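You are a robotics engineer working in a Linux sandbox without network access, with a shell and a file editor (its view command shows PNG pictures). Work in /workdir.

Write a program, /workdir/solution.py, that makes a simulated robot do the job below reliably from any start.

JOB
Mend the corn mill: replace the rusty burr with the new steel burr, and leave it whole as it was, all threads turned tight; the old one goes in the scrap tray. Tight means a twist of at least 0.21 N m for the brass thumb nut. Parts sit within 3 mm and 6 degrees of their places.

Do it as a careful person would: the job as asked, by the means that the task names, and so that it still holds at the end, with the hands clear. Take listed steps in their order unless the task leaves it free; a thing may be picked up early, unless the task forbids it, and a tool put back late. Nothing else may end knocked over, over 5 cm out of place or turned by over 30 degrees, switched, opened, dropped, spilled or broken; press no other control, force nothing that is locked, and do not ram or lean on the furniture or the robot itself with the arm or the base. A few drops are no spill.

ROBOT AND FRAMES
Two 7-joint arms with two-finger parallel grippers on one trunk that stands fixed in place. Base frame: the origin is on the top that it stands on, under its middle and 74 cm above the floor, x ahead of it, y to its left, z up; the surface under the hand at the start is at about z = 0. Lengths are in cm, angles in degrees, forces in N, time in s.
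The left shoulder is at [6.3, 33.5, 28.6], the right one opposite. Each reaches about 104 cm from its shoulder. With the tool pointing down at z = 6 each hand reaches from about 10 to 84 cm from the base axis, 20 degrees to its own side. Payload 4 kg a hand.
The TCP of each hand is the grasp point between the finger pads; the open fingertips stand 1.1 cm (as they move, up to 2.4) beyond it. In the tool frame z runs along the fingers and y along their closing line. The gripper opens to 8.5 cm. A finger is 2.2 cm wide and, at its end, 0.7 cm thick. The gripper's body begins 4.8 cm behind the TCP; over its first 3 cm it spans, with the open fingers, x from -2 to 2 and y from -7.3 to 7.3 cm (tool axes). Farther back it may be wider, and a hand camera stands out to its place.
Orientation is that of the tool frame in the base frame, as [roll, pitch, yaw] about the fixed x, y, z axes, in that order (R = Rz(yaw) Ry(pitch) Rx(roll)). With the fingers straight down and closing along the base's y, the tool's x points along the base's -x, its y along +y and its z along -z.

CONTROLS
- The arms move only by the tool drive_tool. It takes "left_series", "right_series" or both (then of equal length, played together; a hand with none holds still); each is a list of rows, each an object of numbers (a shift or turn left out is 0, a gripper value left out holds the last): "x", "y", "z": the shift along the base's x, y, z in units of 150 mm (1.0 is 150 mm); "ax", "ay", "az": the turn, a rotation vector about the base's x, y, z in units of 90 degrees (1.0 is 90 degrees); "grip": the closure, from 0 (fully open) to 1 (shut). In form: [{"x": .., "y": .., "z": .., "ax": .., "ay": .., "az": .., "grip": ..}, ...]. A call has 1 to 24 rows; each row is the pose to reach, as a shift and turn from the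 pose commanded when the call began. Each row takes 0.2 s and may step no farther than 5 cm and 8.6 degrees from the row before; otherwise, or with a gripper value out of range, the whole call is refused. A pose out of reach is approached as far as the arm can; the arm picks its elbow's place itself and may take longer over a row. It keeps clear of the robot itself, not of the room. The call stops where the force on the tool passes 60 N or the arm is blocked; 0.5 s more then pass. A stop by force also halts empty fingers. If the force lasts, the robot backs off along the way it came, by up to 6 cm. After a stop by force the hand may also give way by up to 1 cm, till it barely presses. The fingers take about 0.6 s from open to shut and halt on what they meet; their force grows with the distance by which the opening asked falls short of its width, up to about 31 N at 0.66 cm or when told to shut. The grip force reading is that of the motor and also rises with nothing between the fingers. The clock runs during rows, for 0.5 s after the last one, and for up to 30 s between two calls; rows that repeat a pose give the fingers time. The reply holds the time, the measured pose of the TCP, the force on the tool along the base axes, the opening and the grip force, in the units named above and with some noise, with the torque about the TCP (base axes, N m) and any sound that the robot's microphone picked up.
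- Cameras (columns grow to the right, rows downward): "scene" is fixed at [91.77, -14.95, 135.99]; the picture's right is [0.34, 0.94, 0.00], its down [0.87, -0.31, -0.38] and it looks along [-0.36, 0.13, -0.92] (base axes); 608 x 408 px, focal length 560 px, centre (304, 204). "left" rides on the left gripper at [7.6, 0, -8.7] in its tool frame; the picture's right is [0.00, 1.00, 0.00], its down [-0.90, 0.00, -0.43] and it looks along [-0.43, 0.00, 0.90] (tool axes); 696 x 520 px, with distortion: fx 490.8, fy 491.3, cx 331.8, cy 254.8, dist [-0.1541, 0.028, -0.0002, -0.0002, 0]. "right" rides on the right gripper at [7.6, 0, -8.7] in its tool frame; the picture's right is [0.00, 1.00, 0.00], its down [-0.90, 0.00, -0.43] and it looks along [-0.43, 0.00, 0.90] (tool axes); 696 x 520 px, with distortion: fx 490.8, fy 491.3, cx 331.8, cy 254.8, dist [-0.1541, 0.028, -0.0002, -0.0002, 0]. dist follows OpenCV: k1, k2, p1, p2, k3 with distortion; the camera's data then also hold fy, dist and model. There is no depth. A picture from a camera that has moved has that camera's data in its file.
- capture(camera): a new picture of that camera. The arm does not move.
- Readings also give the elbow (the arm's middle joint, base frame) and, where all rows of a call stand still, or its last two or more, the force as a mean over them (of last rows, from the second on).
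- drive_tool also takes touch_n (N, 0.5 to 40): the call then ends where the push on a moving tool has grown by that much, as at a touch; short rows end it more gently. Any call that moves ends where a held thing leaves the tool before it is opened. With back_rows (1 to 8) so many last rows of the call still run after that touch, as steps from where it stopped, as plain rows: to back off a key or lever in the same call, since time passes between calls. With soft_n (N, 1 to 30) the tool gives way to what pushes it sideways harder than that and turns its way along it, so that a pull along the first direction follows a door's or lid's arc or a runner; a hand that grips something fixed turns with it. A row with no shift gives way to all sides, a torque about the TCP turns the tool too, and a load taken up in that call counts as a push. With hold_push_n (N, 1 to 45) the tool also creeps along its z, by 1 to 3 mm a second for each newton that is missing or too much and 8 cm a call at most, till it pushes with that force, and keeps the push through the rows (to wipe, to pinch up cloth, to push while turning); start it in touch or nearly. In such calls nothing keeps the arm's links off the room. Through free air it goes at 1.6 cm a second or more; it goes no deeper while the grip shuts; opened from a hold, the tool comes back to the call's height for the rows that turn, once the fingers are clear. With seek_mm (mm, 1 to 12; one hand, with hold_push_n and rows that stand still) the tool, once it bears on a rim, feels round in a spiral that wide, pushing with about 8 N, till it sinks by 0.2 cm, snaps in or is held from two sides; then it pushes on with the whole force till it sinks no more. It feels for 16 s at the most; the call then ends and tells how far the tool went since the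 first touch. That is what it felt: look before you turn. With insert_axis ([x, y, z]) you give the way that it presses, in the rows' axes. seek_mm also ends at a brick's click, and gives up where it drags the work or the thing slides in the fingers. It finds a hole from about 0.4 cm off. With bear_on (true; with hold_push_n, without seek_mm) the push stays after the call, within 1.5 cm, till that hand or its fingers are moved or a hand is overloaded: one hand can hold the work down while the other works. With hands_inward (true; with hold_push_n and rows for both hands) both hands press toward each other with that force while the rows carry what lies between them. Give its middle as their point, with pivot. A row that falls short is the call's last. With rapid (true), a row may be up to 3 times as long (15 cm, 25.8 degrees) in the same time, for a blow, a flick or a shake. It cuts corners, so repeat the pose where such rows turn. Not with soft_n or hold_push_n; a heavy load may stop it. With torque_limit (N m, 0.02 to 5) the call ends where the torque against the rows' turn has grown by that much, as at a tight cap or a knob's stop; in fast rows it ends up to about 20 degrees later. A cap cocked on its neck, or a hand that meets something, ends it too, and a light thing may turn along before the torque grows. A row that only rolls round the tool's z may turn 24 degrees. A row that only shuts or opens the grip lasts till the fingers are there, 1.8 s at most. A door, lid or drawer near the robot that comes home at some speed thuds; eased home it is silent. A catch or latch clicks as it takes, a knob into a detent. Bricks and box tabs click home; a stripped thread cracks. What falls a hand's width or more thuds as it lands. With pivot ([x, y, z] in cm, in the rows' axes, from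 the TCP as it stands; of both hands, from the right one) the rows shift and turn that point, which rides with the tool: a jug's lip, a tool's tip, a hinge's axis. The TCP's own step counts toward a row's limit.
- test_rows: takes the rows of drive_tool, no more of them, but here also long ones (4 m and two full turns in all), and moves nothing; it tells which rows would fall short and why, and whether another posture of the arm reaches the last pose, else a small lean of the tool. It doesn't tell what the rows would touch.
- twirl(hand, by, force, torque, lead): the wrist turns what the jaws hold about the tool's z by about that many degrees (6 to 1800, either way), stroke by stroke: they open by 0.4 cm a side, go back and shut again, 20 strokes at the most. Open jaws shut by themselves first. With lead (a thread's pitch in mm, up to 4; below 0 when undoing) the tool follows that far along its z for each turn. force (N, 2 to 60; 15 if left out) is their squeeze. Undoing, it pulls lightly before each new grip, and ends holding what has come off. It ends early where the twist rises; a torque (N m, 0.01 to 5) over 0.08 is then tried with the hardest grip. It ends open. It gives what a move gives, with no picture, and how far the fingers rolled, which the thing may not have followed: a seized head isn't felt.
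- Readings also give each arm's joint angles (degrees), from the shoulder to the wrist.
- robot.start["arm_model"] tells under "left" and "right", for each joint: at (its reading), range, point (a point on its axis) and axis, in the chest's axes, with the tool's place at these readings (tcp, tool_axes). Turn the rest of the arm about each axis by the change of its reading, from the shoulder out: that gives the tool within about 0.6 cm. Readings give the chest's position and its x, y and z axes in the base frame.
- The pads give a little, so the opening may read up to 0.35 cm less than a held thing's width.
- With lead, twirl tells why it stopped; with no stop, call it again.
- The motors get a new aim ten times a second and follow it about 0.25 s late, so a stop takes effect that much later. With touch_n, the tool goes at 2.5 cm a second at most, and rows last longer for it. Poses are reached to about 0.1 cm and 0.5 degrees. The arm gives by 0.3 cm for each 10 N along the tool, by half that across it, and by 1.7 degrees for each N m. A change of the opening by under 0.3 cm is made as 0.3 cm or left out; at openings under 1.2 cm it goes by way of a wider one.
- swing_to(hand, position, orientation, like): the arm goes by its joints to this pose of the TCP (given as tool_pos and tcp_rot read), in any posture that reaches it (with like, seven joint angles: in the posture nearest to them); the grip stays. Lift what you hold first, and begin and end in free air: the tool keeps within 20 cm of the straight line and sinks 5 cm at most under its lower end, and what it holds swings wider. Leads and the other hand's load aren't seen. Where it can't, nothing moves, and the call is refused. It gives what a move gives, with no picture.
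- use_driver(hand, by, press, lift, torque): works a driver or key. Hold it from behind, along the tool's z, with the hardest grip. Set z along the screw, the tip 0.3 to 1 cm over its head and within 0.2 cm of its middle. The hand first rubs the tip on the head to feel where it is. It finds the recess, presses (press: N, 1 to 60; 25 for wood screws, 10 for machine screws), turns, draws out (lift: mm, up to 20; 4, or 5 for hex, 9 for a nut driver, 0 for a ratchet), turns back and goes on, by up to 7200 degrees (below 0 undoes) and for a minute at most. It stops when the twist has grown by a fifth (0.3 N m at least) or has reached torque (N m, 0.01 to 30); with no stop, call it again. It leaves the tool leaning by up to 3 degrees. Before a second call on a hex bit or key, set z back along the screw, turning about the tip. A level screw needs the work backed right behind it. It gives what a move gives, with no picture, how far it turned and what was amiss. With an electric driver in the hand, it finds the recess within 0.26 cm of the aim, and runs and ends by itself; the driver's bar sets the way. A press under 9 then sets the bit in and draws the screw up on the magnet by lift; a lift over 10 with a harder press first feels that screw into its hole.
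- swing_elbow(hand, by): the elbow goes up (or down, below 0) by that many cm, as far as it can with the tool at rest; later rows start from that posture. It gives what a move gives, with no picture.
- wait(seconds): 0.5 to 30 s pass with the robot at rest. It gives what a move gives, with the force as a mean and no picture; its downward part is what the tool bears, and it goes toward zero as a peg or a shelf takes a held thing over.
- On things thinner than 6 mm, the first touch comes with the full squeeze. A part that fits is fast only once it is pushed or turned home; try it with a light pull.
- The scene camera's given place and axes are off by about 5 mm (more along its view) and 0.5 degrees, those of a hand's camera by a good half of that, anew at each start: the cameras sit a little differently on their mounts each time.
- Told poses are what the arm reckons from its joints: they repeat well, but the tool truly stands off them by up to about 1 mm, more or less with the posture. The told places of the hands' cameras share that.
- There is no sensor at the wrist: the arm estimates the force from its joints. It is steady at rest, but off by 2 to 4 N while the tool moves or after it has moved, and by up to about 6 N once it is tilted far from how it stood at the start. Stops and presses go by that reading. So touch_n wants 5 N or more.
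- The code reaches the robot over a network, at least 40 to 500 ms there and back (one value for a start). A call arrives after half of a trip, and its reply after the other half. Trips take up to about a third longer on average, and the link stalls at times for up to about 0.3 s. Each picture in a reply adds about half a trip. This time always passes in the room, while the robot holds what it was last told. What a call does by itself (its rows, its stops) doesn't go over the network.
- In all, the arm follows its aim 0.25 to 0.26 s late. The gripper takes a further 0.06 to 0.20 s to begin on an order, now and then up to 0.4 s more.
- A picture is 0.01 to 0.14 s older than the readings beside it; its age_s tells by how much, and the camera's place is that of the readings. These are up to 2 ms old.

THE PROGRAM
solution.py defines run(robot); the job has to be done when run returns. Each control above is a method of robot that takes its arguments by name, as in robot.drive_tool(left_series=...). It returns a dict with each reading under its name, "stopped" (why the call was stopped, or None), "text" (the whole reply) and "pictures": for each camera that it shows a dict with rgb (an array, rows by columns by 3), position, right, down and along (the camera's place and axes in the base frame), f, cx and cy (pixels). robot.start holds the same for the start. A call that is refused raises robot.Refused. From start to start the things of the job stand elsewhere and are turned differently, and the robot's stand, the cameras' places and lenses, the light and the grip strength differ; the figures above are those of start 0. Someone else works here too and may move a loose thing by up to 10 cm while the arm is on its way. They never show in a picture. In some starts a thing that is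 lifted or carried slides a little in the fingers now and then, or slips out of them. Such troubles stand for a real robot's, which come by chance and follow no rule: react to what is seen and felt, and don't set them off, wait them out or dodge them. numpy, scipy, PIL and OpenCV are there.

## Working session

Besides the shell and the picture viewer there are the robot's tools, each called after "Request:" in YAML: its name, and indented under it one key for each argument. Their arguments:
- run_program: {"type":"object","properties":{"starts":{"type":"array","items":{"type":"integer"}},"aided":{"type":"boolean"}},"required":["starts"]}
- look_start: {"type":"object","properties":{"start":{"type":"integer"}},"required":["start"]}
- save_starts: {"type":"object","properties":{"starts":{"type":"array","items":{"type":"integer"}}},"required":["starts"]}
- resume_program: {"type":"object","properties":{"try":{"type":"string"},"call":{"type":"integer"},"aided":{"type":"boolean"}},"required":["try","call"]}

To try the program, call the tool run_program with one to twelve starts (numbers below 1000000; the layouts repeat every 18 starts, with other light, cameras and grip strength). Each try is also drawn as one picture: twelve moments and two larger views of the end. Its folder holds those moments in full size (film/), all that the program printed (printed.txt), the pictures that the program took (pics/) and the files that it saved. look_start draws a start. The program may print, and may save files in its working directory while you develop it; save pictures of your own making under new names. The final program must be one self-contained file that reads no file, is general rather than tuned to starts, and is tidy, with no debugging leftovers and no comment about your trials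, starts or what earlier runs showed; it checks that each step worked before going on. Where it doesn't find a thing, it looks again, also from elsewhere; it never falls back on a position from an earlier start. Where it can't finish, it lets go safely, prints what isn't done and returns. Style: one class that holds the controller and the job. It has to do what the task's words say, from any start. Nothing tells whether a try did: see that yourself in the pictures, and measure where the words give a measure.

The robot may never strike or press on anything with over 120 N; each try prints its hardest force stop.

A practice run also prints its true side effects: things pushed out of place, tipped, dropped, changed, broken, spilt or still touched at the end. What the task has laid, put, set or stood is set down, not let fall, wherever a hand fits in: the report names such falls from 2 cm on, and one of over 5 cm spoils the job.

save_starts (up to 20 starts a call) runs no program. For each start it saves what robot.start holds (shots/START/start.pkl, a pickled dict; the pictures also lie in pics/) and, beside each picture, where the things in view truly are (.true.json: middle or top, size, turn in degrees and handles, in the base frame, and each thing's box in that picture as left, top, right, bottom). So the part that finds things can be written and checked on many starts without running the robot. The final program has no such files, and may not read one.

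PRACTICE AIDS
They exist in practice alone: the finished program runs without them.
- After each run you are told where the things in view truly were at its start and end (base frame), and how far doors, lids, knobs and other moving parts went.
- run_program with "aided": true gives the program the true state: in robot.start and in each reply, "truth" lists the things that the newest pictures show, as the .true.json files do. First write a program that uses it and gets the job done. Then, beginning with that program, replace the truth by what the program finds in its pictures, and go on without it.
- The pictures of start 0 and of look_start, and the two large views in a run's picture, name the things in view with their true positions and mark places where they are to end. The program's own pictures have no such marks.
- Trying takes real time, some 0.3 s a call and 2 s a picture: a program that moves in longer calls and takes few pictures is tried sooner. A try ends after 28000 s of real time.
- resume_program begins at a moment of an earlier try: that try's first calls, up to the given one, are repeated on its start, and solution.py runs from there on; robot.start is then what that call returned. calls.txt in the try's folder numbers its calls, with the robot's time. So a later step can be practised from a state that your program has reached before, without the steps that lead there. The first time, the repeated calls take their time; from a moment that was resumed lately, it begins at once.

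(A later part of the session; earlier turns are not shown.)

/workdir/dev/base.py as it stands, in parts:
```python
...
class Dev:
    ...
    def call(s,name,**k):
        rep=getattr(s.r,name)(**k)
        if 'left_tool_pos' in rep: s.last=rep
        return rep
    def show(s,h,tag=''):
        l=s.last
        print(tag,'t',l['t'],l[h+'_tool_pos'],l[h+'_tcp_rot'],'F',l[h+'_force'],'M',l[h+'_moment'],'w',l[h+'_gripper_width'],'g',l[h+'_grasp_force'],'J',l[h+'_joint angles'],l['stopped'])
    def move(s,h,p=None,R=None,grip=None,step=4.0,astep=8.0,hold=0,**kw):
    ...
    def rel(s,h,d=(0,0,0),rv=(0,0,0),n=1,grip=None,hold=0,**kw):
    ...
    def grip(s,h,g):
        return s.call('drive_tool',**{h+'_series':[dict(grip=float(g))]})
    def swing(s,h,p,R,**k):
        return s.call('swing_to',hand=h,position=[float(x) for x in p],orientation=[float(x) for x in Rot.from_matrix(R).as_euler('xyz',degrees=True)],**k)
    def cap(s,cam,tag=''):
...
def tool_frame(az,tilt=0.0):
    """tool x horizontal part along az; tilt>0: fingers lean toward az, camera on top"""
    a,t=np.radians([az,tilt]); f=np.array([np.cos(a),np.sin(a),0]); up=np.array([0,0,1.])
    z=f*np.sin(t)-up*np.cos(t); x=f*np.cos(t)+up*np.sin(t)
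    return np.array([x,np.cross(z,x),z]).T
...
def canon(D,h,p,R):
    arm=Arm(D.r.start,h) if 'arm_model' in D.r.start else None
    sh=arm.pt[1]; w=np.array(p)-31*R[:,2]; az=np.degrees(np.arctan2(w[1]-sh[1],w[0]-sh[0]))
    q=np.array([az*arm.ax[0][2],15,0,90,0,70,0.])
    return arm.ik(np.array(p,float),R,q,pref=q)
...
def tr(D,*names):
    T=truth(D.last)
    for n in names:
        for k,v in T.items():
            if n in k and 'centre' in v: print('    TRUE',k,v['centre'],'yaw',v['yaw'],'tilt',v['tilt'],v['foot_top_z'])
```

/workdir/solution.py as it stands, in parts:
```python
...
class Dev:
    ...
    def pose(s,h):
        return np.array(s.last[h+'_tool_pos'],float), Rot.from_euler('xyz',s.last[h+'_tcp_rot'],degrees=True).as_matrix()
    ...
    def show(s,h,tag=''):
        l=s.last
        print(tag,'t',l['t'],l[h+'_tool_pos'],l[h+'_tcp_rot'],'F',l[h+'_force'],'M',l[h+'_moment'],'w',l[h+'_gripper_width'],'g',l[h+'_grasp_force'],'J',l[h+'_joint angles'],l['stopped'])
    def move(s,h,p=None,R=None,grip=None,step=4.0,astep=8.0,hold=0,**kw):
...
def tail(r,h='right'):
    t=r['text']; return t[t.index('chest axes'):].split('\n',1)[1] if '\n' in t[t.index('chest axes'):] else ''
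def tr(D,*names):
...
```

View /workdir/view/a.png

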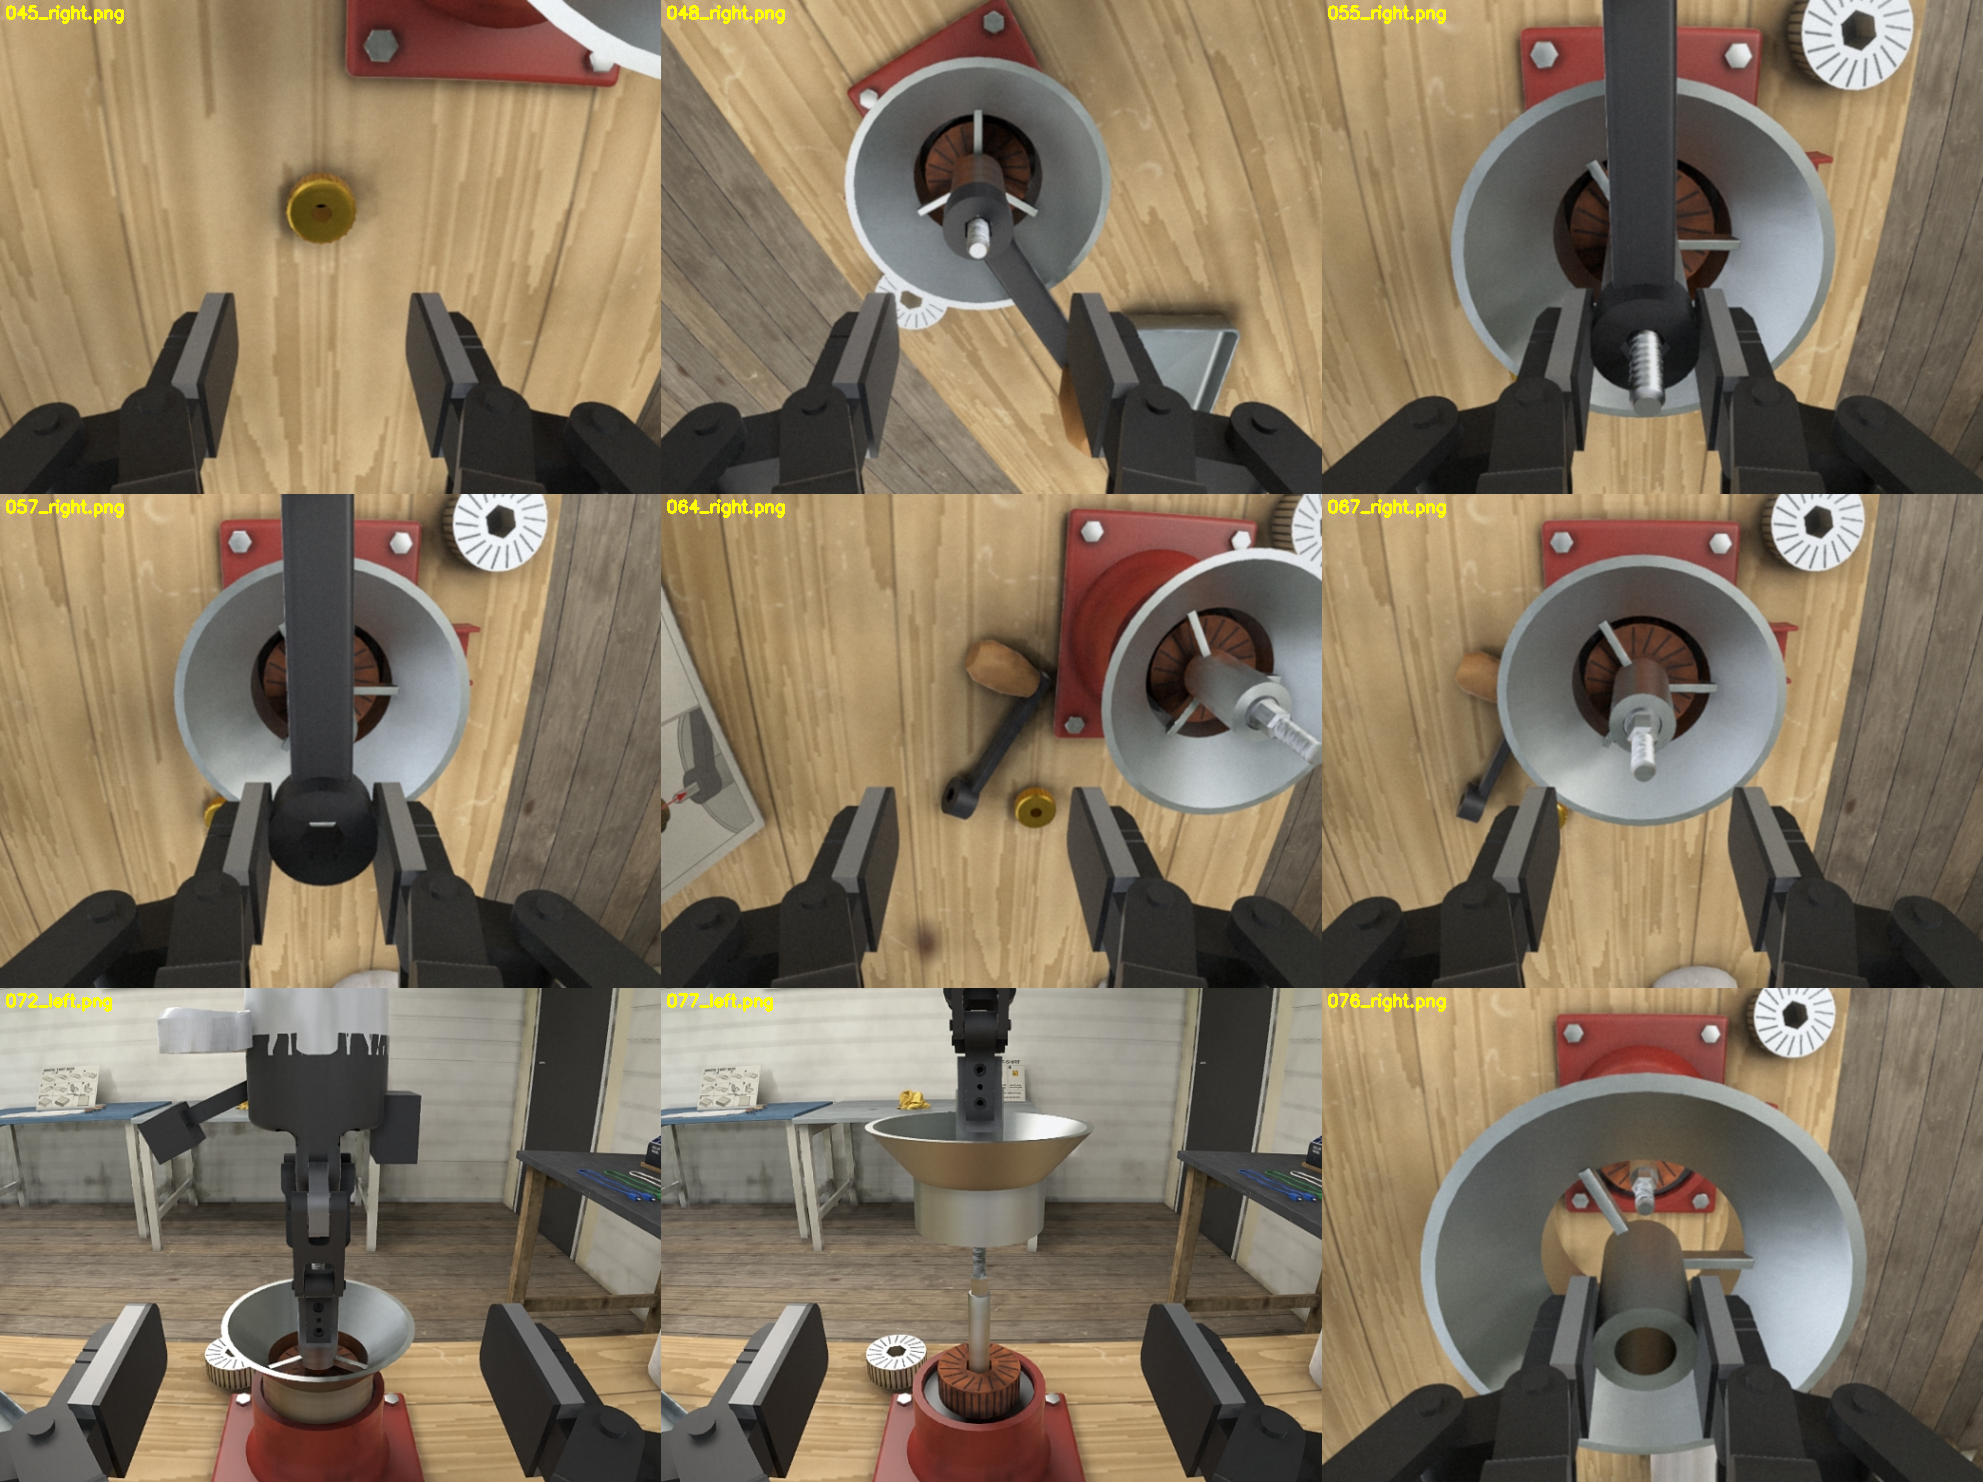

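```bash
cd /workdir; cat > dev/vis.py <<'EOF'
import numpy as np, cv2, pickle, json
from scipy.spatial.transform import Rotation as Rot
class Cam:
    def __init__(s,p,corr=None):
        s.img=np.array(p['rgb']); s.pos=np.array(p['position'],float)
        s.R=Rot.from_matrix(np.array([p['right'],p['down'],p['along']]).T).as_matrix()
        if corr is not None:
            s.pos=s.pos+s.R@corr[:3]; s.R=s.R@Rot.from_rotvec(corr[3:6]).as_matrix()
        s.K=np.array([[p['f'],0,p['cx']],[0,p.get('fy',p['f']),p['cy']],[0,0,1.]]); s.d=np.array(p.get('dist',np.zeros(5)),float)
    def proj(s,P):
        c=(np.asarray(P,float)-s.pos)@s.R; x=c[...,0]/c[...,2]; y=c[...,1]/c[...,2]; r=x*x+y*y; k1,k2,p1,p2,k3=s.d
        g=1+k1*r+k2*r*r+k3*r**3
        return np.stack([s.K[0,0]*(x*g+2*p1*x*y+p2*(r+2*x*x))+s.K[0,2], s.K[1,1]*(y*g+p1*(r+2*y*y)+2*p2*x*y)+s.K[1,2]],-1)
    def ray(s,uv):
        uv=np.asarray(uv,float); n=cv2.undistortPointsIter(uv.reshape(-1,1,2),s.K,s.d,None,None,(3,30,1e-9)).reshape(-1,2)
        return (np.c_[n,np.ones(len(n))]@s.R.T).reshape(uv.shape[:-1]+(3,))
    def plane(s,o,a,b,ra,rb,res):
        A,B=np.meshgrid(np.arange(ra[0],ra[1],res),np.arange(rb[0],rb[1],res))
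        uv=s.proj(np.array(o)+A[...,None]*a+B[...,None]*b).astype(np.float32)
        return cv2.remap(s.img,uv[...,0],uv[...,1],cv2.INTER_CUBIC)
def load(f): return pickle.load(open(f,'rb'))
def grid(im,ra,rb,res,step=1,lab=2):
    im=np.ascontiguousarray(im); o=im.copy()
    for v in np.arange(np.ceil(ra[0]),ra[1],step):
        x=int(round((v-ra[0])/res)); cv2.line(o,(x,0),(x,im.shape[0]),(0,255,0) if v%5 else (255,0,0),1)
    for v in np.arange(np.ceil(rb[0]),rb[1],step):
        y=int(round((v-rb[0])/res)); cv2.line(o,(0,y),(im.shape[1],y),(0,255,0) if v%5 else (255,0,0),1)
    o=cv2.addWeighted(o,0.35,im,0.65,0)
    for v in np.arange(np.ceil(ra[0]),ra[1],1):
        if v%lab==0: cv2.putText(o,f'{v:.0f}',(int((v-ra[0])/res),12),0,0.45,(255,255,0),1)
    for v in np.arange(np.ceil(rb[0]),rb[1],1):
        if v%lab==0: cv2.putText(o,f'{v:.0f}',(0,int((v-rb[0])/res)),0,0.45,(255,255,0),1)
    return o
def save(f,im): cv2.imwrite(f,np.ascontiguousarray(im[:,:,::-1]))
EOF
python3 -c "
import sys; sys.path.insert(0,'dev')
from vis import *
a=Cam(load('runs/006_start1/cap_11_side.pkl')); b=Cam(load('runs/006_start1/cap_14_side2.pkl'))
X=np.array([1.,0,0]);Z=np.array([0,0,-1.])
i1=grid(a.plane([42.96,-26.94,14.17],X,Z,(-11,13),(-21,9),0.028),(-11,13),(-21,9),0.028)
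i2=grid(b.plane([43,-27,0],X,Z,(-9,9),(-30,0),0.028),(-9,9),(-30,0),0.028)
save('view/a.png',np.hstack([i1,i2]))
"
```

```text
(no output)
```

View /workdir/view/a.png

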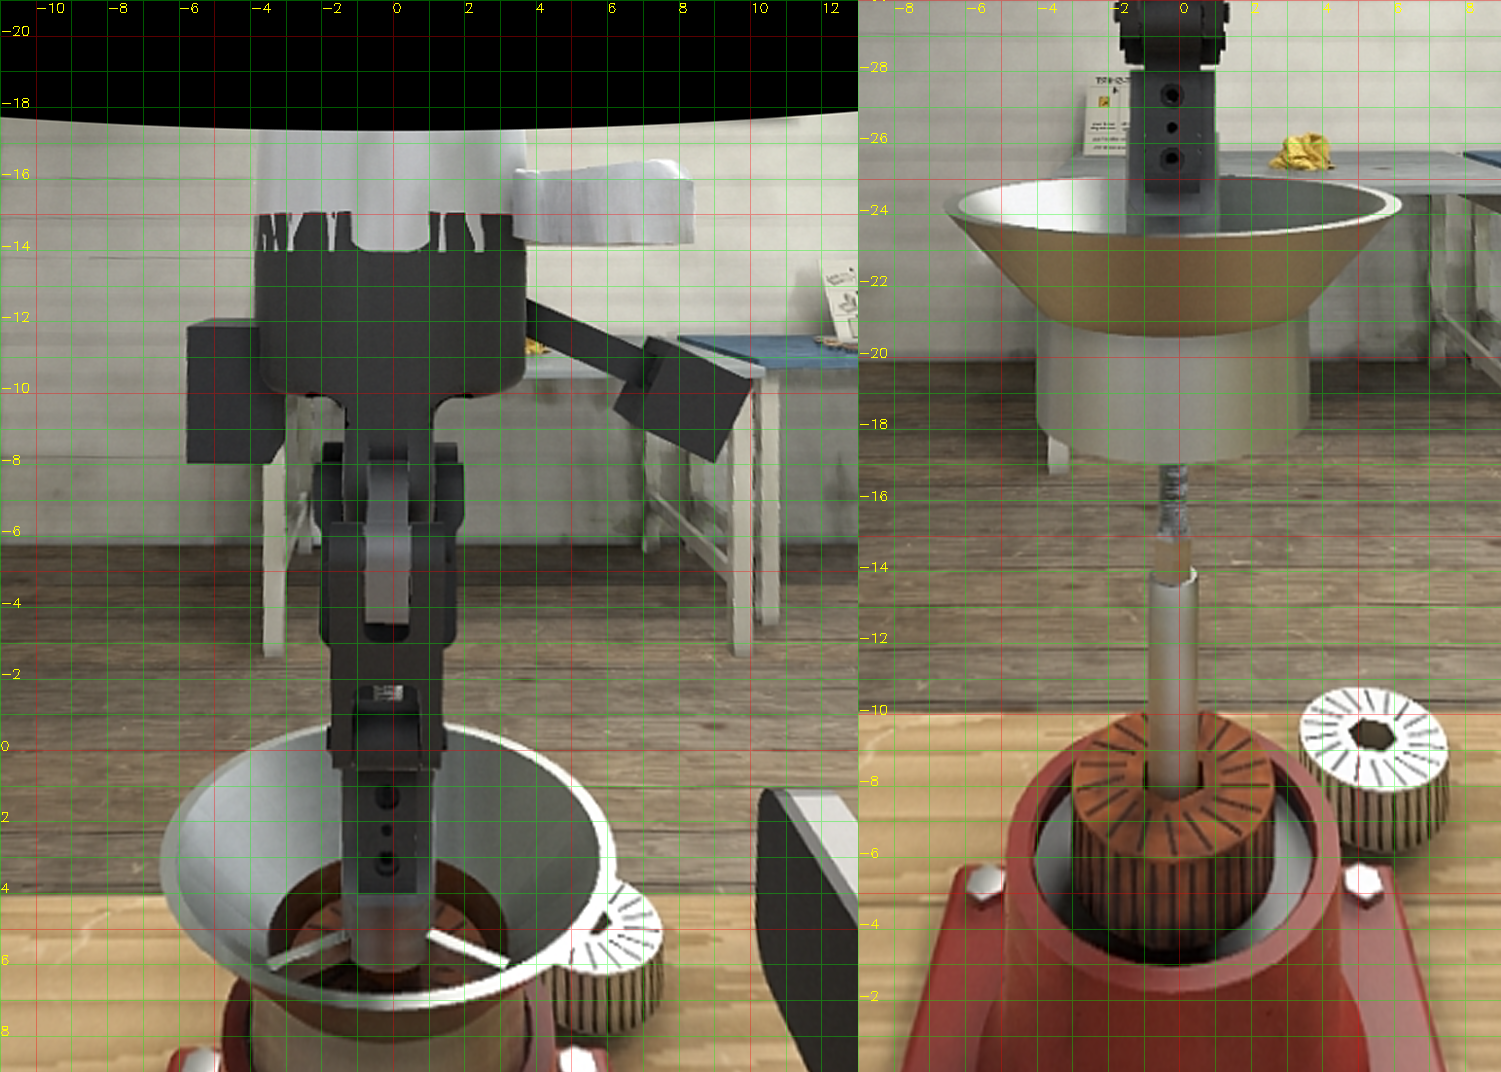

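```bash
cd /workdir
cat > dev/e6.py <<'EOF'
def run(robot):
    D=Dev(robot); h='right'
    M=np.array([43,-27,0.])
    D.move('left',[35,33,50]); D.show('left')
    q,e=canon(D,h,M+[0,0,30],tool_frame(0))
    D.swing(h,M+[0,0,36],tool_frame(0),like=[float(x) for x in q])
    D.move(h,M+[0,0,22],tool_frame(0),hold=1,grip=0.5); D.show(h)
    for d in [(0.02,0,0)]*5+[(0,0.02,0)]*5+[(-0.05,0,0)]*2+[(0,-0.05,0)]*2+[(0,0,0)]*2:
        r=D.rel(h,d,hold=1); print(d,r['right_tool_pos'],r['right_tcp_rot'])
    print(D.call('test_rows',right_series=[dict(x=0.0,y=0.0,z=0.0,az=-1.2),dict(x=0.0,y=0.0,z=0.0,az=-2.5),dict(x=4.0,y=0.0,z=0.0,az=0.0)]))
    D.move(h,M+[0,0,18.5],tool_frame(-100),hold=1,step=1); D.show(h)
    for k in range(12):
        D.grip(h,1); D.show(h,'g')
        r=D.rel(h,[0,0,0.07],[0,0,200],n=10); D.show(h,'turned'); tr(D,'nut')
        if k>=9:
            r=D.rel(h,[0,0,0.6],n=3,touch_n=6); D.show(h,'pull'); tr(D,'nut')
            if not r['stopped']: break
            D.rel(h,[0,0,-0.15]); D.show(h,'back')
        D.grip(h,0.53); D.rel(h,[0,0,0],[0,0,-200],n=9)
EOF
cat dev/base.py dev/e6.py > solution.py
```

```text
(no output)
```

Request:
run_program:
  starts: [1]
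  aided: true

```text
start 1: the program ran to its end; ended at 125 s after 66 calls; force stops 0; side effects: cm nut is still touched; picture: runs/007_start1/film.png
truly, at the start (base frame, cm): steel burr middle [50.7, -37.2, 1.1], turned 46.0 degrees; mill hopper middle [43.0, -27.0, 10.0], turned 0.0 degrees; mill crank middle [47.9, -27.0, 16.7], turned 0.0 degrees; brass thumb nut middle [43.0, -27.0, 16.5], turned 0.0 degrees; rusty burr middle [43.0, -27.0, 7.3], turned 0.0 degrees; scrap top [69.5, -23.3, 0.4], turned -31.0 degrees; leaflet middle [46.1, 15.1, 13.3], turned 12.0 degrees
truly, at the end (base frame, cm): steel burr middle [50.7, -37.2, 1.1], turned 46.0 degrees; mill hopper middle [43.0, -27.0, 10.0], turned 0.0 degrees; mill crank middle [48.0, -26.9, 16.4], turned 2.0 degrees; brass thumb nut middle [43.0, -26.9, 17.9], turned 44.0 degrees; rusty burr middle [43.0, -27.0, 7.3], turned 0.0 degrees; scrap top [69.5, -23.3, 0.4], turned -31.0 degrees; scrap tray middle [69.5, -23.3, 1.3], turned -31.0 degrees; leaflet middle [46.1, 15.1, 13.3], turned 12.0 degrees
6.8, 67.0] None
    TRUE brass thumb nut [43.0, -27.0, 17.0] yaw -37.0 tilt 0 [16.1, 17.9]
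g t 91.0 [42.93, -27.1, 18.99] [-179.7, 0.2, -100.0] F [1.9, -1.5, -1.4] M [-0.31, 0.04, -0.06] w 3.08 g 32.2 J [63.1, 51.6, 98.8, 111.9, -51.6, 83.0, -50.5] None
turned t 94.0 [42.94, -27.0, 19.03] [179.9, 0.2, 100.3] F [2.0, 2.4, -1.7] M [-0.24, 0.34, 0.03] w 3.08 g 32.4 J [-23.5, 22.8, -43.5, 108.9, 19.1, 55.5, 71.5] None
    TRUE brass thumb nut [43.0, -27.0, 17.1] yaw 164.0 tilt 0 [16.2, 18.0]
g t 100.4 [42.96, -27.0, 19.03] [-179.9, 0.2, -99.9] F [1.5, 1.3, 0.0] M [-0.45, 0.1, -0.1] w 3.08 g 33.5 J [63.5, 45.4, 92.5, 111.7, -47.2, 76.7, -56.0] None
turned t 103.4 [42.97, -27.08, 19.09] [179.9, 0.0, 100.4] F [-2.5, 0.3, 0.1] M [-0.54, -0.06, -0.05] w 3.08 g 32.6 J [-28.8, 25.3, -51.5, 108.7, 23.6, 57.1, 67.2] None
    TRUE brass thumb nut [43.0, -27.0, 17.1] yaw 3.0 tilt 0 [16.2, 18.0]
g t 110.6 [42.96, -27.05, 19.1] [-179.9, 0.1, -100.1] F [3.0, -0.7, 0.9] M [-0.35, 0.22, -0.01] w 3.0 g 32.6 J [63.2, 51.4, 98.6, 111.6, -51.3, 83.0, -51.0] None
turned t 113.7 [42.96, -27.04, 19.11] [179.8, 0.2, 100.5] F [1.8, -1.1, -1.7] M [-0.37, -0.1, -0.07] w 3.0 g 33.2 J [-23.6, 22.7, -43.6, 108.8, 19.0, 55.7, 71.9] None
    TRUE brass thumb nut [43.0, -27.0, 17.2] yaw -156.0 tilt 0 [16.3, 18.1]
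pull t 114.8 [42.96, -27.04, 19.12] [179.9, 0.1, 100.7] F [-0.2, -0.4, -0.6] M [-0.2, 0.01, -0.05] w 3.0 g 32.5 J [-23.5, 22.7, -43.5, 108.7, 18.9, 55.8, 72.1] stopped in row 3 (right hand): the force on the tool changed by as much as was asked; the commanded pose now lies on the row's line, as far along as the tool got
    TRUE brass thumb nut [43.0, -27.0, 17.2] yaw -155.0 tilt 0 [16.3, 18.1]
back t 115.6 [42.96, -27.04, 19.11] [179.9, 0.2, 100.1] F [0.8, -2.1, 1.1] M [-0.2, 0.07, -0.03] w 3.0 g 33.1 J [-23.4, 22.6, -43.3, 108.8, 18.9, 55.8, 71.6] None
g t 120.7 [42.99, -26.95, 18.96] [-179.9, 0.3, -99.7] F [1.1, 1.0, -0.8] M [-0.31, 0.01, -0.04] w 3.08 g 32.0 J [63.6, 45.5, 92.6, 111.8, -47.4, 76.8, -55.6] None
turned t 123.7 [43.02, -27.12, 19.03] [180.0, 0.4, 100.2] F [0.0, -1.1, -1.1] M [-0.34, 0.19, 0.1] w 3.08 g 32.6 J [-28.7, 25.6, -51.8, 108.6, 24.2, 57.4, 66.3] None
    TRUE brass thumb nut [43.0, -27.0, 17.3] yaw 44.0 tilt 0 [16.4, 18.2]
pull t 124.8 [42.96, -27.1, 19.58] [179.9, 0.3, 99.9] F [2.9, -1.5, -3.0] M [-0.31, 0.27, -0.02] w 3.08 g 32.5 J [-29.0, 24.9, -52.1, 108.1, 23.4, 58.1, 66.7] None
    TRUE brass thumb nut [43.0, -26.9, 17.9] yaw 44.0 tilt 0 [17.0, 18.8]
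```

```bash
cd /workdir; cut -c1-210 runs/007_start1/printed.txt | sed 's/J \[.*\]//' | head -40
```

```text
 t 3.8 [34.97, 33.0, 49.95] [-179.9, 0.0, 180.0] F [-1.1, -0.7, -1.6] M [0.27, -0.14, 0.01] w 8.53 g 0.0  None
 t 13.2 [42.99, -26.93, 22.01] [179.8, -0.2, -0.3] F [1.5, 0.7, 1.5] M [-0.2, 0.29, 0.03] w 4.28 g 0.1  None
(0.02, 0, 0) [43.01, -26.94, 22.05] [179.8, -0.3, -0.3]
(0.02, 0, 0) [43.0, -26.94, 22.04] [179.8, -0.3, -0.3]
(0.02, 0, 0) [43.0, -26.94, 22.04] [179.8, -0.3, -0.3]
(0.02, 0, 0) [43.13, -26.99, 22.03] [179.8, -0.3, -0.3]
(0.02, 0, 0) [43.13, -26.99, 22.04] [179.8, -0.3, -0.3]
(0, 0.02, 0) [43.13, -26.99, 22.04] [179.8, -0.3, -0.3]
(0, 0.02, 0) [43.08, -26.88, 22.04] [179.8, -0.3, -0.3]
(0, 0.02, 0) [43.08, -26.89, 22.04] [179.8, -0.3, -0.3]
(0, 0.02, 0) [43.08, -26.89, 22.03] [179.8, -0.3, -0.3]
(0, 0.02, 0) [43.08, -26.89, 22.03] [179.8, -0.3, -0.3]
(-0.05, 0, 0) [43.08, -26.89, 22.04] [179.8, -0.3, -0.3]
(-0.05, 0, 0) [42.99, -26.87, 22.02] [179.8, -0.3, -0.3]
(0, -0.05, 0) [43.0, -26.88, 22.01] [179.8, -0.3, -0.3]
(0, -0.05, 0) [43.04, -26.99, 22.01] [179.8, -0.3, -0.3]
(0, 0, 0) [43.03, -26.98, 22.0] [179.8, -0.3, -0.3]
(0, 0, 0) [43.03, -26.98, 22.01] [179.8, -0.3, -0.3]
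{'stopped': None, 'text': 'right hand would fall short: row 3 (row 3: joint 4 at its end (1 is at the shoulder); short by 27.8 cm and 104.0 degrees; no clear posture reaches the last pose from here)', 'right ha
 t 31.8 [42.99, -27.02, 18.43] [-179.8, 0.1, -99.8] F [1.3, 1.5, -0.5] M [-0.39, 0.07, 0.03] w 4.28 g 0.0  None
g t 32.9 [42.95, -27.02, 18.54] [-179.9, 0.1, -99.8] F [-0.2, 1.6, -0.8] M [-0.42, -0.25, 0.07] w 3.05 g 33.2  None
turned t 36.0 [42.96, -27.05, 18.64] [179.9, 0.3, 99.9] F [-1.7, -0.3, 0.7] M [-0.28, -0.12, -0.13] w 3.05 g 32.6  None
    TRUE brass thumb nut [43.0, -27.0, 16.6] yaw -159.0 tilt 0 [15.7, 17.5]
g t 41.1 [42.98, -26.99, 18.55] [-180.0, 0.2, -100.1] F [-0.5, -0.3, 1.5] M [-0.05, -0.01, -0.03] w 3.08 g 33.2  None
turned t 44.0 [42.98, -27.1, 18.63] [179.8, 0.3, 100.3] F [-3.4, 0.5, -0.6] M [-0.55, 0.16, -0.05] w 3.08 g 32.9  None
    TRUE brass thumb nut [43.0, -27.0, 16.6] yaw 42.0 tilt 0 [15.7, 17.5]
g t 49.5 [42.98, -26.96, 18.66] [180.0, 0.2, -100.0] F [-0.2, 0.4, -1.0] M [-0.08, 0.24, -0.06] w 3.05 g 32.6  None
turned t 52.4 [42.99, -27.12, 18.73] [179.8, 0.3, 100.4] F [-2.7, 0.6, -0.7] M [-0.45, 0.3, -0.01] w 3.05 g 32.7  None
    TRUE brass thumb nut [43.0, -27.0, 16.7] yaw -120.0 tilt 0 [15.8, 17.6]
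g t 57.9 [42.98, -26.99, 18.68] [-179.9, 0.1, -99.9] F [1.7, 1.8, 0.3] M [-0.32, 0.19, -0.03] w 3.05 g 32.7  None
turned t 60.9 [42.97, -27.08, 18.77] [179.9, 0.2, 100.3] F [-1.5, -0.8, -0.3] M [-0.17, 0.32, 0.07] w 3.05 g 32.6  None
    TRUE brass thumb nut [43.0, -27.0, 16.8] yaw 82.0 tilt 0 [15.9, 17.7]
g t 65.8 [42.98, -26.91, 18.78] [-179.9, 0.0, -100.0] F [-2.0, 0.9, -0.9] M [-0.21, -0.31, 0.01] w 3.08 g 33.1  None
turned t 68.8 [42.98, -27.17, 18.83] [179.8, 0.7, 99.9] F [-1.7, -3.4, -1.7] M [-0.31, -0.01, -0.11] w 3.08 g 32.3  None
    TRUE brass thumb nut [43.0, -27.0, 16.9] yaw -77.0 tilt 0 [15.9, 17.8]
g t 74.2 [42.98, -26.94, 18.84] [-179.9, 0.0, -100.1] F [0.9, 0.4, -0.3] M [-0.21, 0.2, -0.06] w 3.08 g 32.7  None
turned t 77.2 [42.98, -27.14, 18.9] [179.9, 0.1, 100.4] F [-1.6, -1.1, -1.0] M [-0.4, 0.12, -0.08] w 3.05 g 32.8  None
    TRUE brass thumb nut [43.0, -27.0, 16.9] yaw 121.0 tilt 0 [16.0, 17.8]
g t 82.2 [42.98, -26.94, 18.93] [-180.0, -0.1, -99.9] F [1.2, 0.9, 0.4] M [-0.21, 0.46, -0.09] w 3.05 g 32.6  None
turned t 85.2 [42.98, -27.11, 18.96] [179.8, 0.3, 100.4] F [-2.5, -2.1, -1.3] M [-0.3, 0.12, -0.05] w 3.0 g 32.7  None
```

```bash
cd /workdir; for d in runs/*; do echo $d; ls -l --time-style=full-iso $d | awk '{print $7,$9}' | sort | sed -n '2p;$p'; tail -1 $d/calls.txt; done; ls -l --time-style=full-iso dev | awk '{print $7,$9}' | sort; grep stopped.:.None runs/007_start1/printed.txt
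```

```text
runs/002_start1
00:00:00.000000000 calls.txt
09:40:21.705201030 film
14 20.1 s capture
runs/003_start1
00:00:00.000000000 calls.txt
09:43:28.481207857 film
29 27.2 s capture
runs/004_start1
00:00:00.000000000 calls.txt
09:50:58.189224293 film
21 100.0 s capture
runs/005_start1
00:00:00.000000000 calls.txt
10:08:33.837262876 film
26 240.3 s capture
runs/006_start1
00:00:00.000000000 calls.txt
10:26:35.217302400 film
64 304.8 s capture
runs/007_start1
00:00:00.000000000 calls.txt
10:39:07.949329911 film
66 124.8 s drive_tool
 
09:38:44.141466619 e1.py
09:40:37.526407681 mont.py
09:41:35.101102389 e2.py
09:44:50.957183795 e3.py
09:51:13.698445472 start1.pkl
09:51:13.701224860 base.py
09:51:13.706505741 e4.py
10:09:11.793773182 e5.py
10:27:19.285304010 vis.py
10:28:49.649307313 e6.py
{'stopped': None, 'text': 'right hand would fall short: row 3 (row 3: joint 4 at its end (1 is at the shoulder); short by 27.8 cm and 104.0 degrees; no clear posture reaches the last pose from here)', 'right hand would fall short': 'row 3 (row 3: joint 4 at its end (1 is at the shoulder); short by 27.8 cm and 104.0 degrees; no clear posture reaches the last pose from here)', 'truth': [{'name': 'steel burr', 'centre': [50.7, -37.2, 1.1], 'size': [5.5, 5.6, 2.2], 'yaw': 46.0, 'tilt': 0, 'foot_top_z': [0.0, 2.2]}, {'name': 'mill hopper', 'centre': [43.0, -27.0, 10.0], 'size': [12.4, 12.4, 7.6], 'yaw': 0.0, 'tilt': 0, 'foot_top_z': [6.2, 13.9]}, {'name': 'mill crank', 'centre': [47.9, -27.0, 16.7], 'size': [12.6, 2.8, 5.4], 'yaw': 0.0, 'tilt': 0, 'foot_top_z': [14.0, 19.4]}, {'name': 'brass thumb nut', 'centre': [43.0, -27.0, 16.5], 'size': [3.1, 3.1, 1.8], 'yaw': 0.0, 'tilt': 0, 'foot_top_z': [15.6, 17.4]}, {'name': 'rusty burr', 'centre': [43.0, -27.0, 7.3], 'size': [5.5, 5.6, 2.2], 'yaw':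 0.0, 'tilt': 0, 'foot_top_z': [6.2, 8.4]}, {'name': 'scrap', 'top': [69.5, -23.3, 0.4], 'size': [12.4, 10.4], 'yaw': -31.0}, {'name': 'scrap tray', 'centre': [69.5, -23.3, 1.3], 'size': [13.0, 11.0, 2.5], 'yaw': -31.0, 'tilt': 0, 'foot_top_z': [0.0, 2.5]}, {'name': 'leaflet', 'centre': [46.1, 15.1, 13.3], 'size': [42.0, 19.3, 26.5], 'yaw': 12.0, 'tilt': 0, 'foot_top_z': [0.0, 26.5]}], 'pictures': {}}
```

```bash
cd /workdir
cat > dev/proxy.py <<'EOF'


class _Log:
    """development only: records replies and pictures"""
    def __init__(self, robot):
        import pickle, time
        self._r, self._p, self._t = robot, pickle, time
        self.Refused, self.start, self._n, self._f = robot.Refused, robot.start, 0, open('log.pkl', 'wb')
        self.tag = ''
        self._rec('start', {}, robot.start)
    def _rec(self, name, k, rep):
        pics = {}
        for c, p in rep.get('pictures', {}).items():
            pics[c] = dict(p, rgb=cv2.imencode('.png', np.ascontiguousarray(p['rgb']), [cv2.IMWRITE_PNG_COMPRESSION, 1])[1].tobytes())
        self._p.dump(dict(n=self._n, name=name, args=k, tag=self.tag, cpu=self._t.process_time(), wall=self._t.time(), rep=dict(rep, pictures=pics)), self._f); self._f.flush()
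    def __getattr__(self, name):
        def f(**k):
            try:
                rep = getattr(self._r, name)(**k)
            except self.Refused as e:
                self._rec(name, k, dict(refused=str(e))); raise
            if name != 'test_rows': self._n += 1
            self._rec(name, k, rep); self.tag = ''
            return rep
        return f
EOF
cat > dev/mot.py <<'EOF'
import numpy as np
import cv2
from scipy.spatial.transform import Rotation

def unit(az):
    return np.array([np.cos(np.radians(az)), np.sin(np.radians(az)), 0.0])
def wrap(a, period=360.0):
    return (a + period / 2) % period - period / 2
def bearing(v):
    return np.degrees(np.arctan2(v[1], v[0]))
def tool_axes(pose):
    return Rotation.from_euler('xyz', [180 + pose[5], -pose[4], pose[3]], degrees=True).as_matrix()
def mk(p, az, tilt=0.0, roll=0.0):
    return np.array([p[0], p[1], p[2], az, tilt, roll], float)

class Mot:
    def __init__(self, robot):
        self.robot = robot; self.reply = robot.start; self.hand = 'right'; self.T = {}
        self.note(robot.start)
    def note(self, rep):
        for t in rep.get('truth', []) or []:
            self.T[t['name']] = t
    def read(self, key): return self.reply[f'{self.hand}_{key}']
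    def call(self, name, **k):
        self.reply = getattr(self.robot, name)(**k); self.note(self.reply); return self.reply
    def measured(self):
        r, p, y = Rotation.from_euler('xyz', self.read('tcp_rot'), degrees=True).as_euler('xyz', degrees=True)
        return mk(self.read('tool_pos'), self.aim[3] + wrap(y - self.aim[3]), -p, wrap(r - 180))
    def sync(self, az):
        self.aim = mk((0, 0, 0), az); self.aim = self.measured()
    def show(self, tag='', *names):
        r = self.reply; h = self.hand
        s = f"{tag:10s} t{r['t']:.1f} {np.round(self.measured(), 2).tolist()} F{r[h+'_force']} Mz{r[h+'_moment'][2]} w{r[h+'_gripper_width']} g{r[h+'_grasp_force']} J{[round(j) for j in r[h+'_joint angles']]} {(r['stopped'] or '')[:70]}"
        extra = r['text'][r['text'].index('chest axes'):].split('\n')[1:]
        print(s, [e for e in extra if not e.startswith('stopped')] or '')
        for n in names:
            for k, v in self.T.items():
                if n in k and 'centre' in v: print('      TRUE', k, v['centre'], 'yaw', v['yaw'], 'tilt', v['tilt'], v['foot_top_z'])
    def rows(self, poses):
        R0 = tool_axes(self.aim); out = []
        for q in poses:
            if np.allclose(q[4:], self.aim[4:]): turn = np.array([0, 0, q[3] - self.aim[3]])
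            else: turn = Rotation.from_matrix(tool_axes(q) @ R0.T).as_rotvec(degrees=True)
            out.append(dict(zip(('x', 'y', 'z', 'ax', 'ay', 'az'), map(float, np.r_[(q[:3] - self.aim[:3]) / 15, turn / 90]))))
        return out
    def go(self, *way, step=4.5, turn=8.0, grip=None, rest=0, **k):
        poses = []; a = self.aim
        for b in way:
            b = np.array(b, float)
            n = int(max(1, np.ceil(np.linalg.norm(b[:3] - a[:3]) / step - 1e-6), np.ceil(np.linalg.norm(b[3:] - a[3:]) / turn - 1e-6)))
            poses += [a + (b - a) * i / n for i in range(1, n + 1)]; a = b
        poses += [a] * rest
        while poses:
            n = min(24, len(poses))
            while n > 1 and not np.allclose(poses[n - 1][4:], self.aim[4:]) and abs(poses[n - 1][3] - self.aim[3]) > 110: n -= 1
            part, poses = poses[:n], poses[n:]
            rows = self.rows(part)
            if grip is not None:
                for r in rows: r['grip'] = float(np.clip(1 - grip / 8.53, 0, 1))
            rep = self.call('drive_tool', **{self.hand + '_series': rows}, **k)
            if rep['stopped']:
                a = self.aim; m = self.measured(); d = part[-1] - a; w = np.array([1, 1, 1, .01, .01, .01])
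                self.aim = a + d * np.clip(((m - a) * d * w).sum() / max((d * d * w).sum(), 1e-9), 0, 1)
                return False
            self.aim = part[-1]
            if np.linalg.norm(self.measured()[:3] - self.aim[:3]) > 0.6 and not set(k) & {'hold_push_n', 'soft_n'}:
                self.show('SHORT'); self.aim = self.measured(); return False
        return True
    def up(self, dz, daz=0): return self.aim + [0, 0, dz, daz, 0, 0]
    def jaws(self, w):
        return self.call('drive_tool', **{self.hand + '_series': [dict(grip=float(np.clip(1 - w / 8.53, 0, 1)))]})
    def cap(self, tag, cam=None):
        self.robot.tag = tag; return self.call('capture', camera=cam or self.hand)
    def out(self, p): return bearing(np.array(p[:2]) - self.shoulder[:2])
    def setup(self, hand, M):
        self.hand = hand; side = 1 if hand == 'left' else -1; other = 'left' if side < 0 else 'right'
        self.shoulder = np.array([6.3, 33.5 * side, 28.6])
        rows = {}
        for h, target in ((other, np.array([36, -46 * side, 52.])), (hand, np.r_[self.reply[hand + '_tool_pos'][:2], 46.])):
            d = target - self.reply[h + '_tool_pos']; rows[h] = d
        n = int(np.ceil(max(np.linalg.norm(d) for d in rows.values()) / 4.8))
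        self.call('drive_tool', **{h + '_series': [dict(zip('xyz', map(float, d * i / n / 15))) for i in range(1, n + 1)] for h, d in rows.items()})
        print('parked', self.reply[other + '_tool_pos'], self.reply[other + '_joint angles'], self.reply['t'])
    def swing(self, pose, like=None):
        az = self.out(pose); side = 1 if self.hand == 'left' else -1
        like = like or [-side * az, 15, 0, 80, 0, 70, 0]
        self.call('swing_to', hand=self.hand, position=[float(v) for v in pose[:3]], orientation=[float(wrap(180 + pose[5])), float(-pose[4]), float(wrap(pose[3]))], like=[float(v) for v in like])
        self.aim = np.array(pose, float)
EOF
cat > dev/e8.py <<'EOF'
def run(robot):
    D=Mot(_Log(robot)); M=np.array(D.T['mill hopper']['centre'])*[1,1,0]; yaw=D.T['mill hopper']['yaw']
    D.setup('left' if yaw>80 else 'right',M); D.cap('scene','scene')
    c=M+8*unit(yaw); az=D.out(c)
    D.swing(mk(c+[0,0,46],az,25)); D.show('survey'); D.cap('survey')
    az=D.out(M)
    for tag,p in [('cal0',mk(M+[0,0,27],az)),('cal1',mk(M+[0,0,24],az-75)),('cal2',mk(M+[0,0,24],az-150))]:
        D.go(p); D.show(tag); D.cap(tag)
    D.cap('scene2','scene')
EOF
cat dev/mot.py dev/proxy.py dev/e8.py > solution.py
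```

```text
(no output)
```

Request:
run_program:
  starts: [0,10,6,16]
  aided: true

```text
start 0: the program ran to its end; ended at 22 s after 11 calls; force stops 0; side effects: none; picture: runs/008_start0/film.png
truly, at the start (base frame, cm): steel burr middle [43.7, 14.8, 1.1], turned 132.0 degrees; mill hopper middle [42.4, -2.8, 10.0], turned 45.0 degrees; mill crank middle [45.9, 0.6, 16.7], turned 45.0 degrees; brass thumb nut middle [42.4, -2.8, 16.5], turned 45.0 degrees; rusty burr middle [42.4, -2.8, 7.3], turned 45.0 degrees; scrap top [62.2, 19.3, 0.4], turned 50.0 degrees; leaflet middle [21.2, 18.6, 13.3], turned 36.0 degrees
truly, at the end (base frame, cm): steel burr middle [43.7, 14.8, 1.1], turned 132.0 degrees; mill hopper middle [42.4, -2.8, 10.0], turned 45.0 degrees; mill crank middle [45.9, 0.6, 16.7], turned 45.0 degrees; brass thumb nut middle [42.4, -2.8, 16.5], turned 45.0 degrees; rusty burr middle [42.4, -2.8, 7.3], turned 45.0 degrees; scrap top [62.2, 19.3, 0.4], turned 50.0 degrees; leaflet middle [21.2, 18.6, 13.3], turned 36.0 degrees; scrap tray middle [62.2, 19.3, 1.3], turned 50.0 degrees
parked [35.96, 45.43, 51.57] [95.0, -22.4, 79.4, 64.4, 24.6, 117.7, 175.6] 3.1
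survey     t11.7 [48.05, 2.87, 46.01, 41.2, 25.1, -0.1] F[0.6, -1.4, 1.5] Mz0.2 w8.52 g0.1 J[42, 15, 2, 66, -1, 74, 2]  
cal0       t14.1 [42.36, -2.85, 26.97, 40.4, 0.1, 0.1] F[-0.4, 0.7, 1.4] Mz0.22 w8.52 g0.0 J[40, 24, 1, 83, -1, 73, 1]  
cal1       t17.5 [42.35, -2.73, 23.97, -34.9, -0.1, 0.1] F[0.6, -0.6, 0.3] Mz0.16 w8.52 g0.0 J[50, 26, 16, 87, -8, 69, -68]  
cal2       t20.8 [42.41, -2.82, 23.98, -109.6, -0.0, 0.1] F[-1.8, -1.3, 0.3] Mz0.11 w8.52 g0.1 J[62, 28, 35, 87, -16, 70, -134]

start 10: the program ran to its end; ended at 18 s after 11 calls; force stops 0; side effects: none; picture: runs/008_start10/film.png
truly, at the start (base frame, cm): steel burr middle [26.2, -12.5, 1.1], turned -32.0 degrees; mill hopper middle [17.0, -17.0, 10.0], turned 90.0 degrees; mill crank middle [17.0, -12.1, 16.7], turned 90.0 degrees; brass thumb nut middle [17.0, -17.0, 16.5], turned 90.0 degrees; rusty burr middle [17.0, -17.0, 7.3], turned 90.0 degrees; scrap top [14.6, 9.8, 0.4], turned -79.0 degrees
truly, at the end (base frame, cm): steel burr middle [26.2, -12.5, 1.1], turned -32.0 degrees; mill hopper middle [17.0, -17.0, 10.0], turned 90.0 degrees; mill crank middle [17.0, -12.1, 16.7], turned 90.0 degrees; brass thumb nut middle [17.0, -17.0, 16.5], turned 90.0 degrees; rusty burr middle [17.0, -17.0, 7.3], turned 90.0 degrees; scrap top [14.6, 9.8, 0.4], turned -79.0 degrees; scrap tray middle [14.6, 9.8, 1.3], turned -79.0 degrees; leaflet middle [-21.8, -7.6, 13.3], turned 80.0 degrees
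parked [35.99, -46.01, 51.99] [36.7, 9.2, 77.4, 63.2, -9.8, 114.4, -143.4] 1.5
survey     t9.5 [16.98, -9.01, 46.0, -76.2, 25.0, 0.3] F[0.0, -0.1, -0.9] Mz-0.03 w8.53 g0.2 J[63, -1, -12, 85, -1, 71, 2]  
cal0       t11.5 [17.0, -17.04, 26.94, -78.0, -0.1, 0.0] F[-0.9, -0.4, 0.9] Mz-0.18 w8.53 g0.1 J[70, 30, -13, 74, 7, 77, -5]  
cal1       t14.6 [17.02, -16.98, 23.99, -153.0, -0.2, -0.1] F[0.4, 0.6, -0.5] Mz-0.17 w8.53 g0.0 J[60, 34, -31, 77, 18, 74, 62]  
cal2       t17.8 [16.96, -16.98, 23.93, -228.0, 0.1, 0.0] F[-0.9, -0.8, -1.2] Mz-0.07 w8.53 g0.1 J[51, 39, -50, 77, 30, 77, 128]

start 6: the program ran to its end; ended at 24 s after 11 calls; force stops 0; side effects: none; picture: runs/008_start6/film.png
truly, at the start (base frame, cm): steel burr middle [67.1, -35.2, 1.1], turned -121.0 degrees; mill hopper middle [53.0, -27.0, 10.0], turned 0.0 degrees; mill crank middle [57.9, -27.0, 16.7], turned 0.0 degrees; brass thumb nut middle [53.0, -27.0, 16.5], turned 0.0 degrees; rusty burr middle [53.0, -27.0, 7.3], turned 0.0 degrees; scrap top [83.4, -18.6, 0.4], turned -30.0 degrees; leaflet middle [55.3, 10.6, 13.3], turned 19.0 degrees
truly, at the end (base frame, cm): steel burr middle [67.1, -35.2, 1.1], turned -121.0 degrees; mill hopper middle [53.0, -27.0, 10.0], turned 0.0 degrees; mill crank middle [57.9, -27.0, 16.7], turned 0.0 degrees; brass thumb nut middle [53.0, -27.0, 16.5], turned 0.0 degrees; rusty burr middle [53.0, -27.0, 7.3], turned 0.0 degrees; scrap top [83.4, -18.6, 0.4], turned -30.0 degrees; scrap tray middle [83.4, -18.6, 1.3], turned -30.0 degrees; leaflet middle [55.3, 10.6, 13.3], turned 19.0 degrees
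parked [36.17, 45.07, 51.66] [-75.8, 21.9, -92.3, 61.1, 24.8, 117.5, 175.4] 4.8
survey     t14.1 [61.03, -26.99, 46.02, 6.5, 25.0, 0.2] F[-0.7, 0.6, 0.7] Mz-0.13 w8.52 g0.1 J[12, 15, 8, 66, -4, 74, 3]  
cal0       t16.4 [52.97, -26.97, 26.99, 8.0, -0.0, -0.1] F[-1.4, 1.2, 0.1] Mz-0.15 w8.52 g0.0 J[12, 24, 7, 83, -3, 73, 3]  
cal1       t19.7 [52.98, -26.94, 24.01, -67.1, -0.1, 0.1] F[-1.4, 1.2, 0.4] Mz-0.05 w8.52 g0.1 J[22, 26, 23, 87, -11, 69, -65]  
cal2       t23.0 [52.98, -26.99, 24.03, -142.0, -0.0, 0.1] F[-2.8, -0.2, 1.1] Mz-0.14 w8.52 g0.0 J[33, 29, 40, 87, -19, 71, -132]

start 16: the program ran to its end; ended at 21 s after 11 calls; force stops 0; side effects: none; picture: runs/008_start16/film.png
truly, at the start (base frame, cm): steel burr middle [24.5, 6.1, 1.1], turned 136.0 degrees; mill hopper middle [17.0, -7.0, 10.0], turned 90.0 degrees; mill crank middle [17.0, -2.1, 16.7], turned 90.0 degrees; brass thumb nut middle [17.0, -7.0, 16.5], turned 90.0 degrees; rusty burr middle [17.0, -7.0, 7.3], turned 90.0 degrees; scrap top [13.1, 18.6, 0.4], turned 91.0 degrees
truly, at the end (base frame, cm): steel burr middle [24.5, 6.1, 1.1], turned 136.0 degrees; mill hopper middle [17.0, -7.0, 10.0], turned 90.0 degrees; mill crank middle [17.0, -2.1, 16.7], turned 90.0 degrees; brass thumb nut middle [17.0, -7.0, 16.5], turned 90.0 degrees; rusty burr middle [17.0, -7.0, 7.3], turned 90.0 degrees; scrap top [13.1, 18.6, 0.4], turned 91.0 degrees; scrap tray middle [13.1, 18.6, 1.3], turned 91.0 degrees; leaflet middle [-23.3, -1.3, 13.3], turned 96.0 degrees
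parked [36.0, -45.24, 51.74] [95.2, -22.2, 79.4, 64.2, 24.6, 117.8, 175.4] 3.5
survey     t12.1 [17.02, 1.02, 46.02, -72.0, 24.9, 0.2] F[0.2, 0.1, -2.9] Mz-0.03 w8.53 g0.1 J[68, -14, -2, 96, -1, 74, 3]  
cal0       t14.1 [17.02, -7.01, 26.95, -75.0, -0.0, 0.1] F[0.7, -1.9, 0.0] Mz-0.06 w8.53 g0.1 J[72, 17, -4, 94, 1, 70, -1]  
cal1       t17.2 [16.99, -6.97, 24.03, -150.3, -0.2, -0.3] F[-1.8, -0.1, -0.1] Mz0.06 w8.53 g0.1 J[60, 20, -20, 97, 7, 65, 69]  
cal2       t20.3 [17.02, -7.01, 23.99, -225.6, -0.0, 0.1] F[-0.4, -1.4, 0.3] Mz0.02 w8.53 g0.0 J[49, 22, -36, 96, 14, 66, 138]
```

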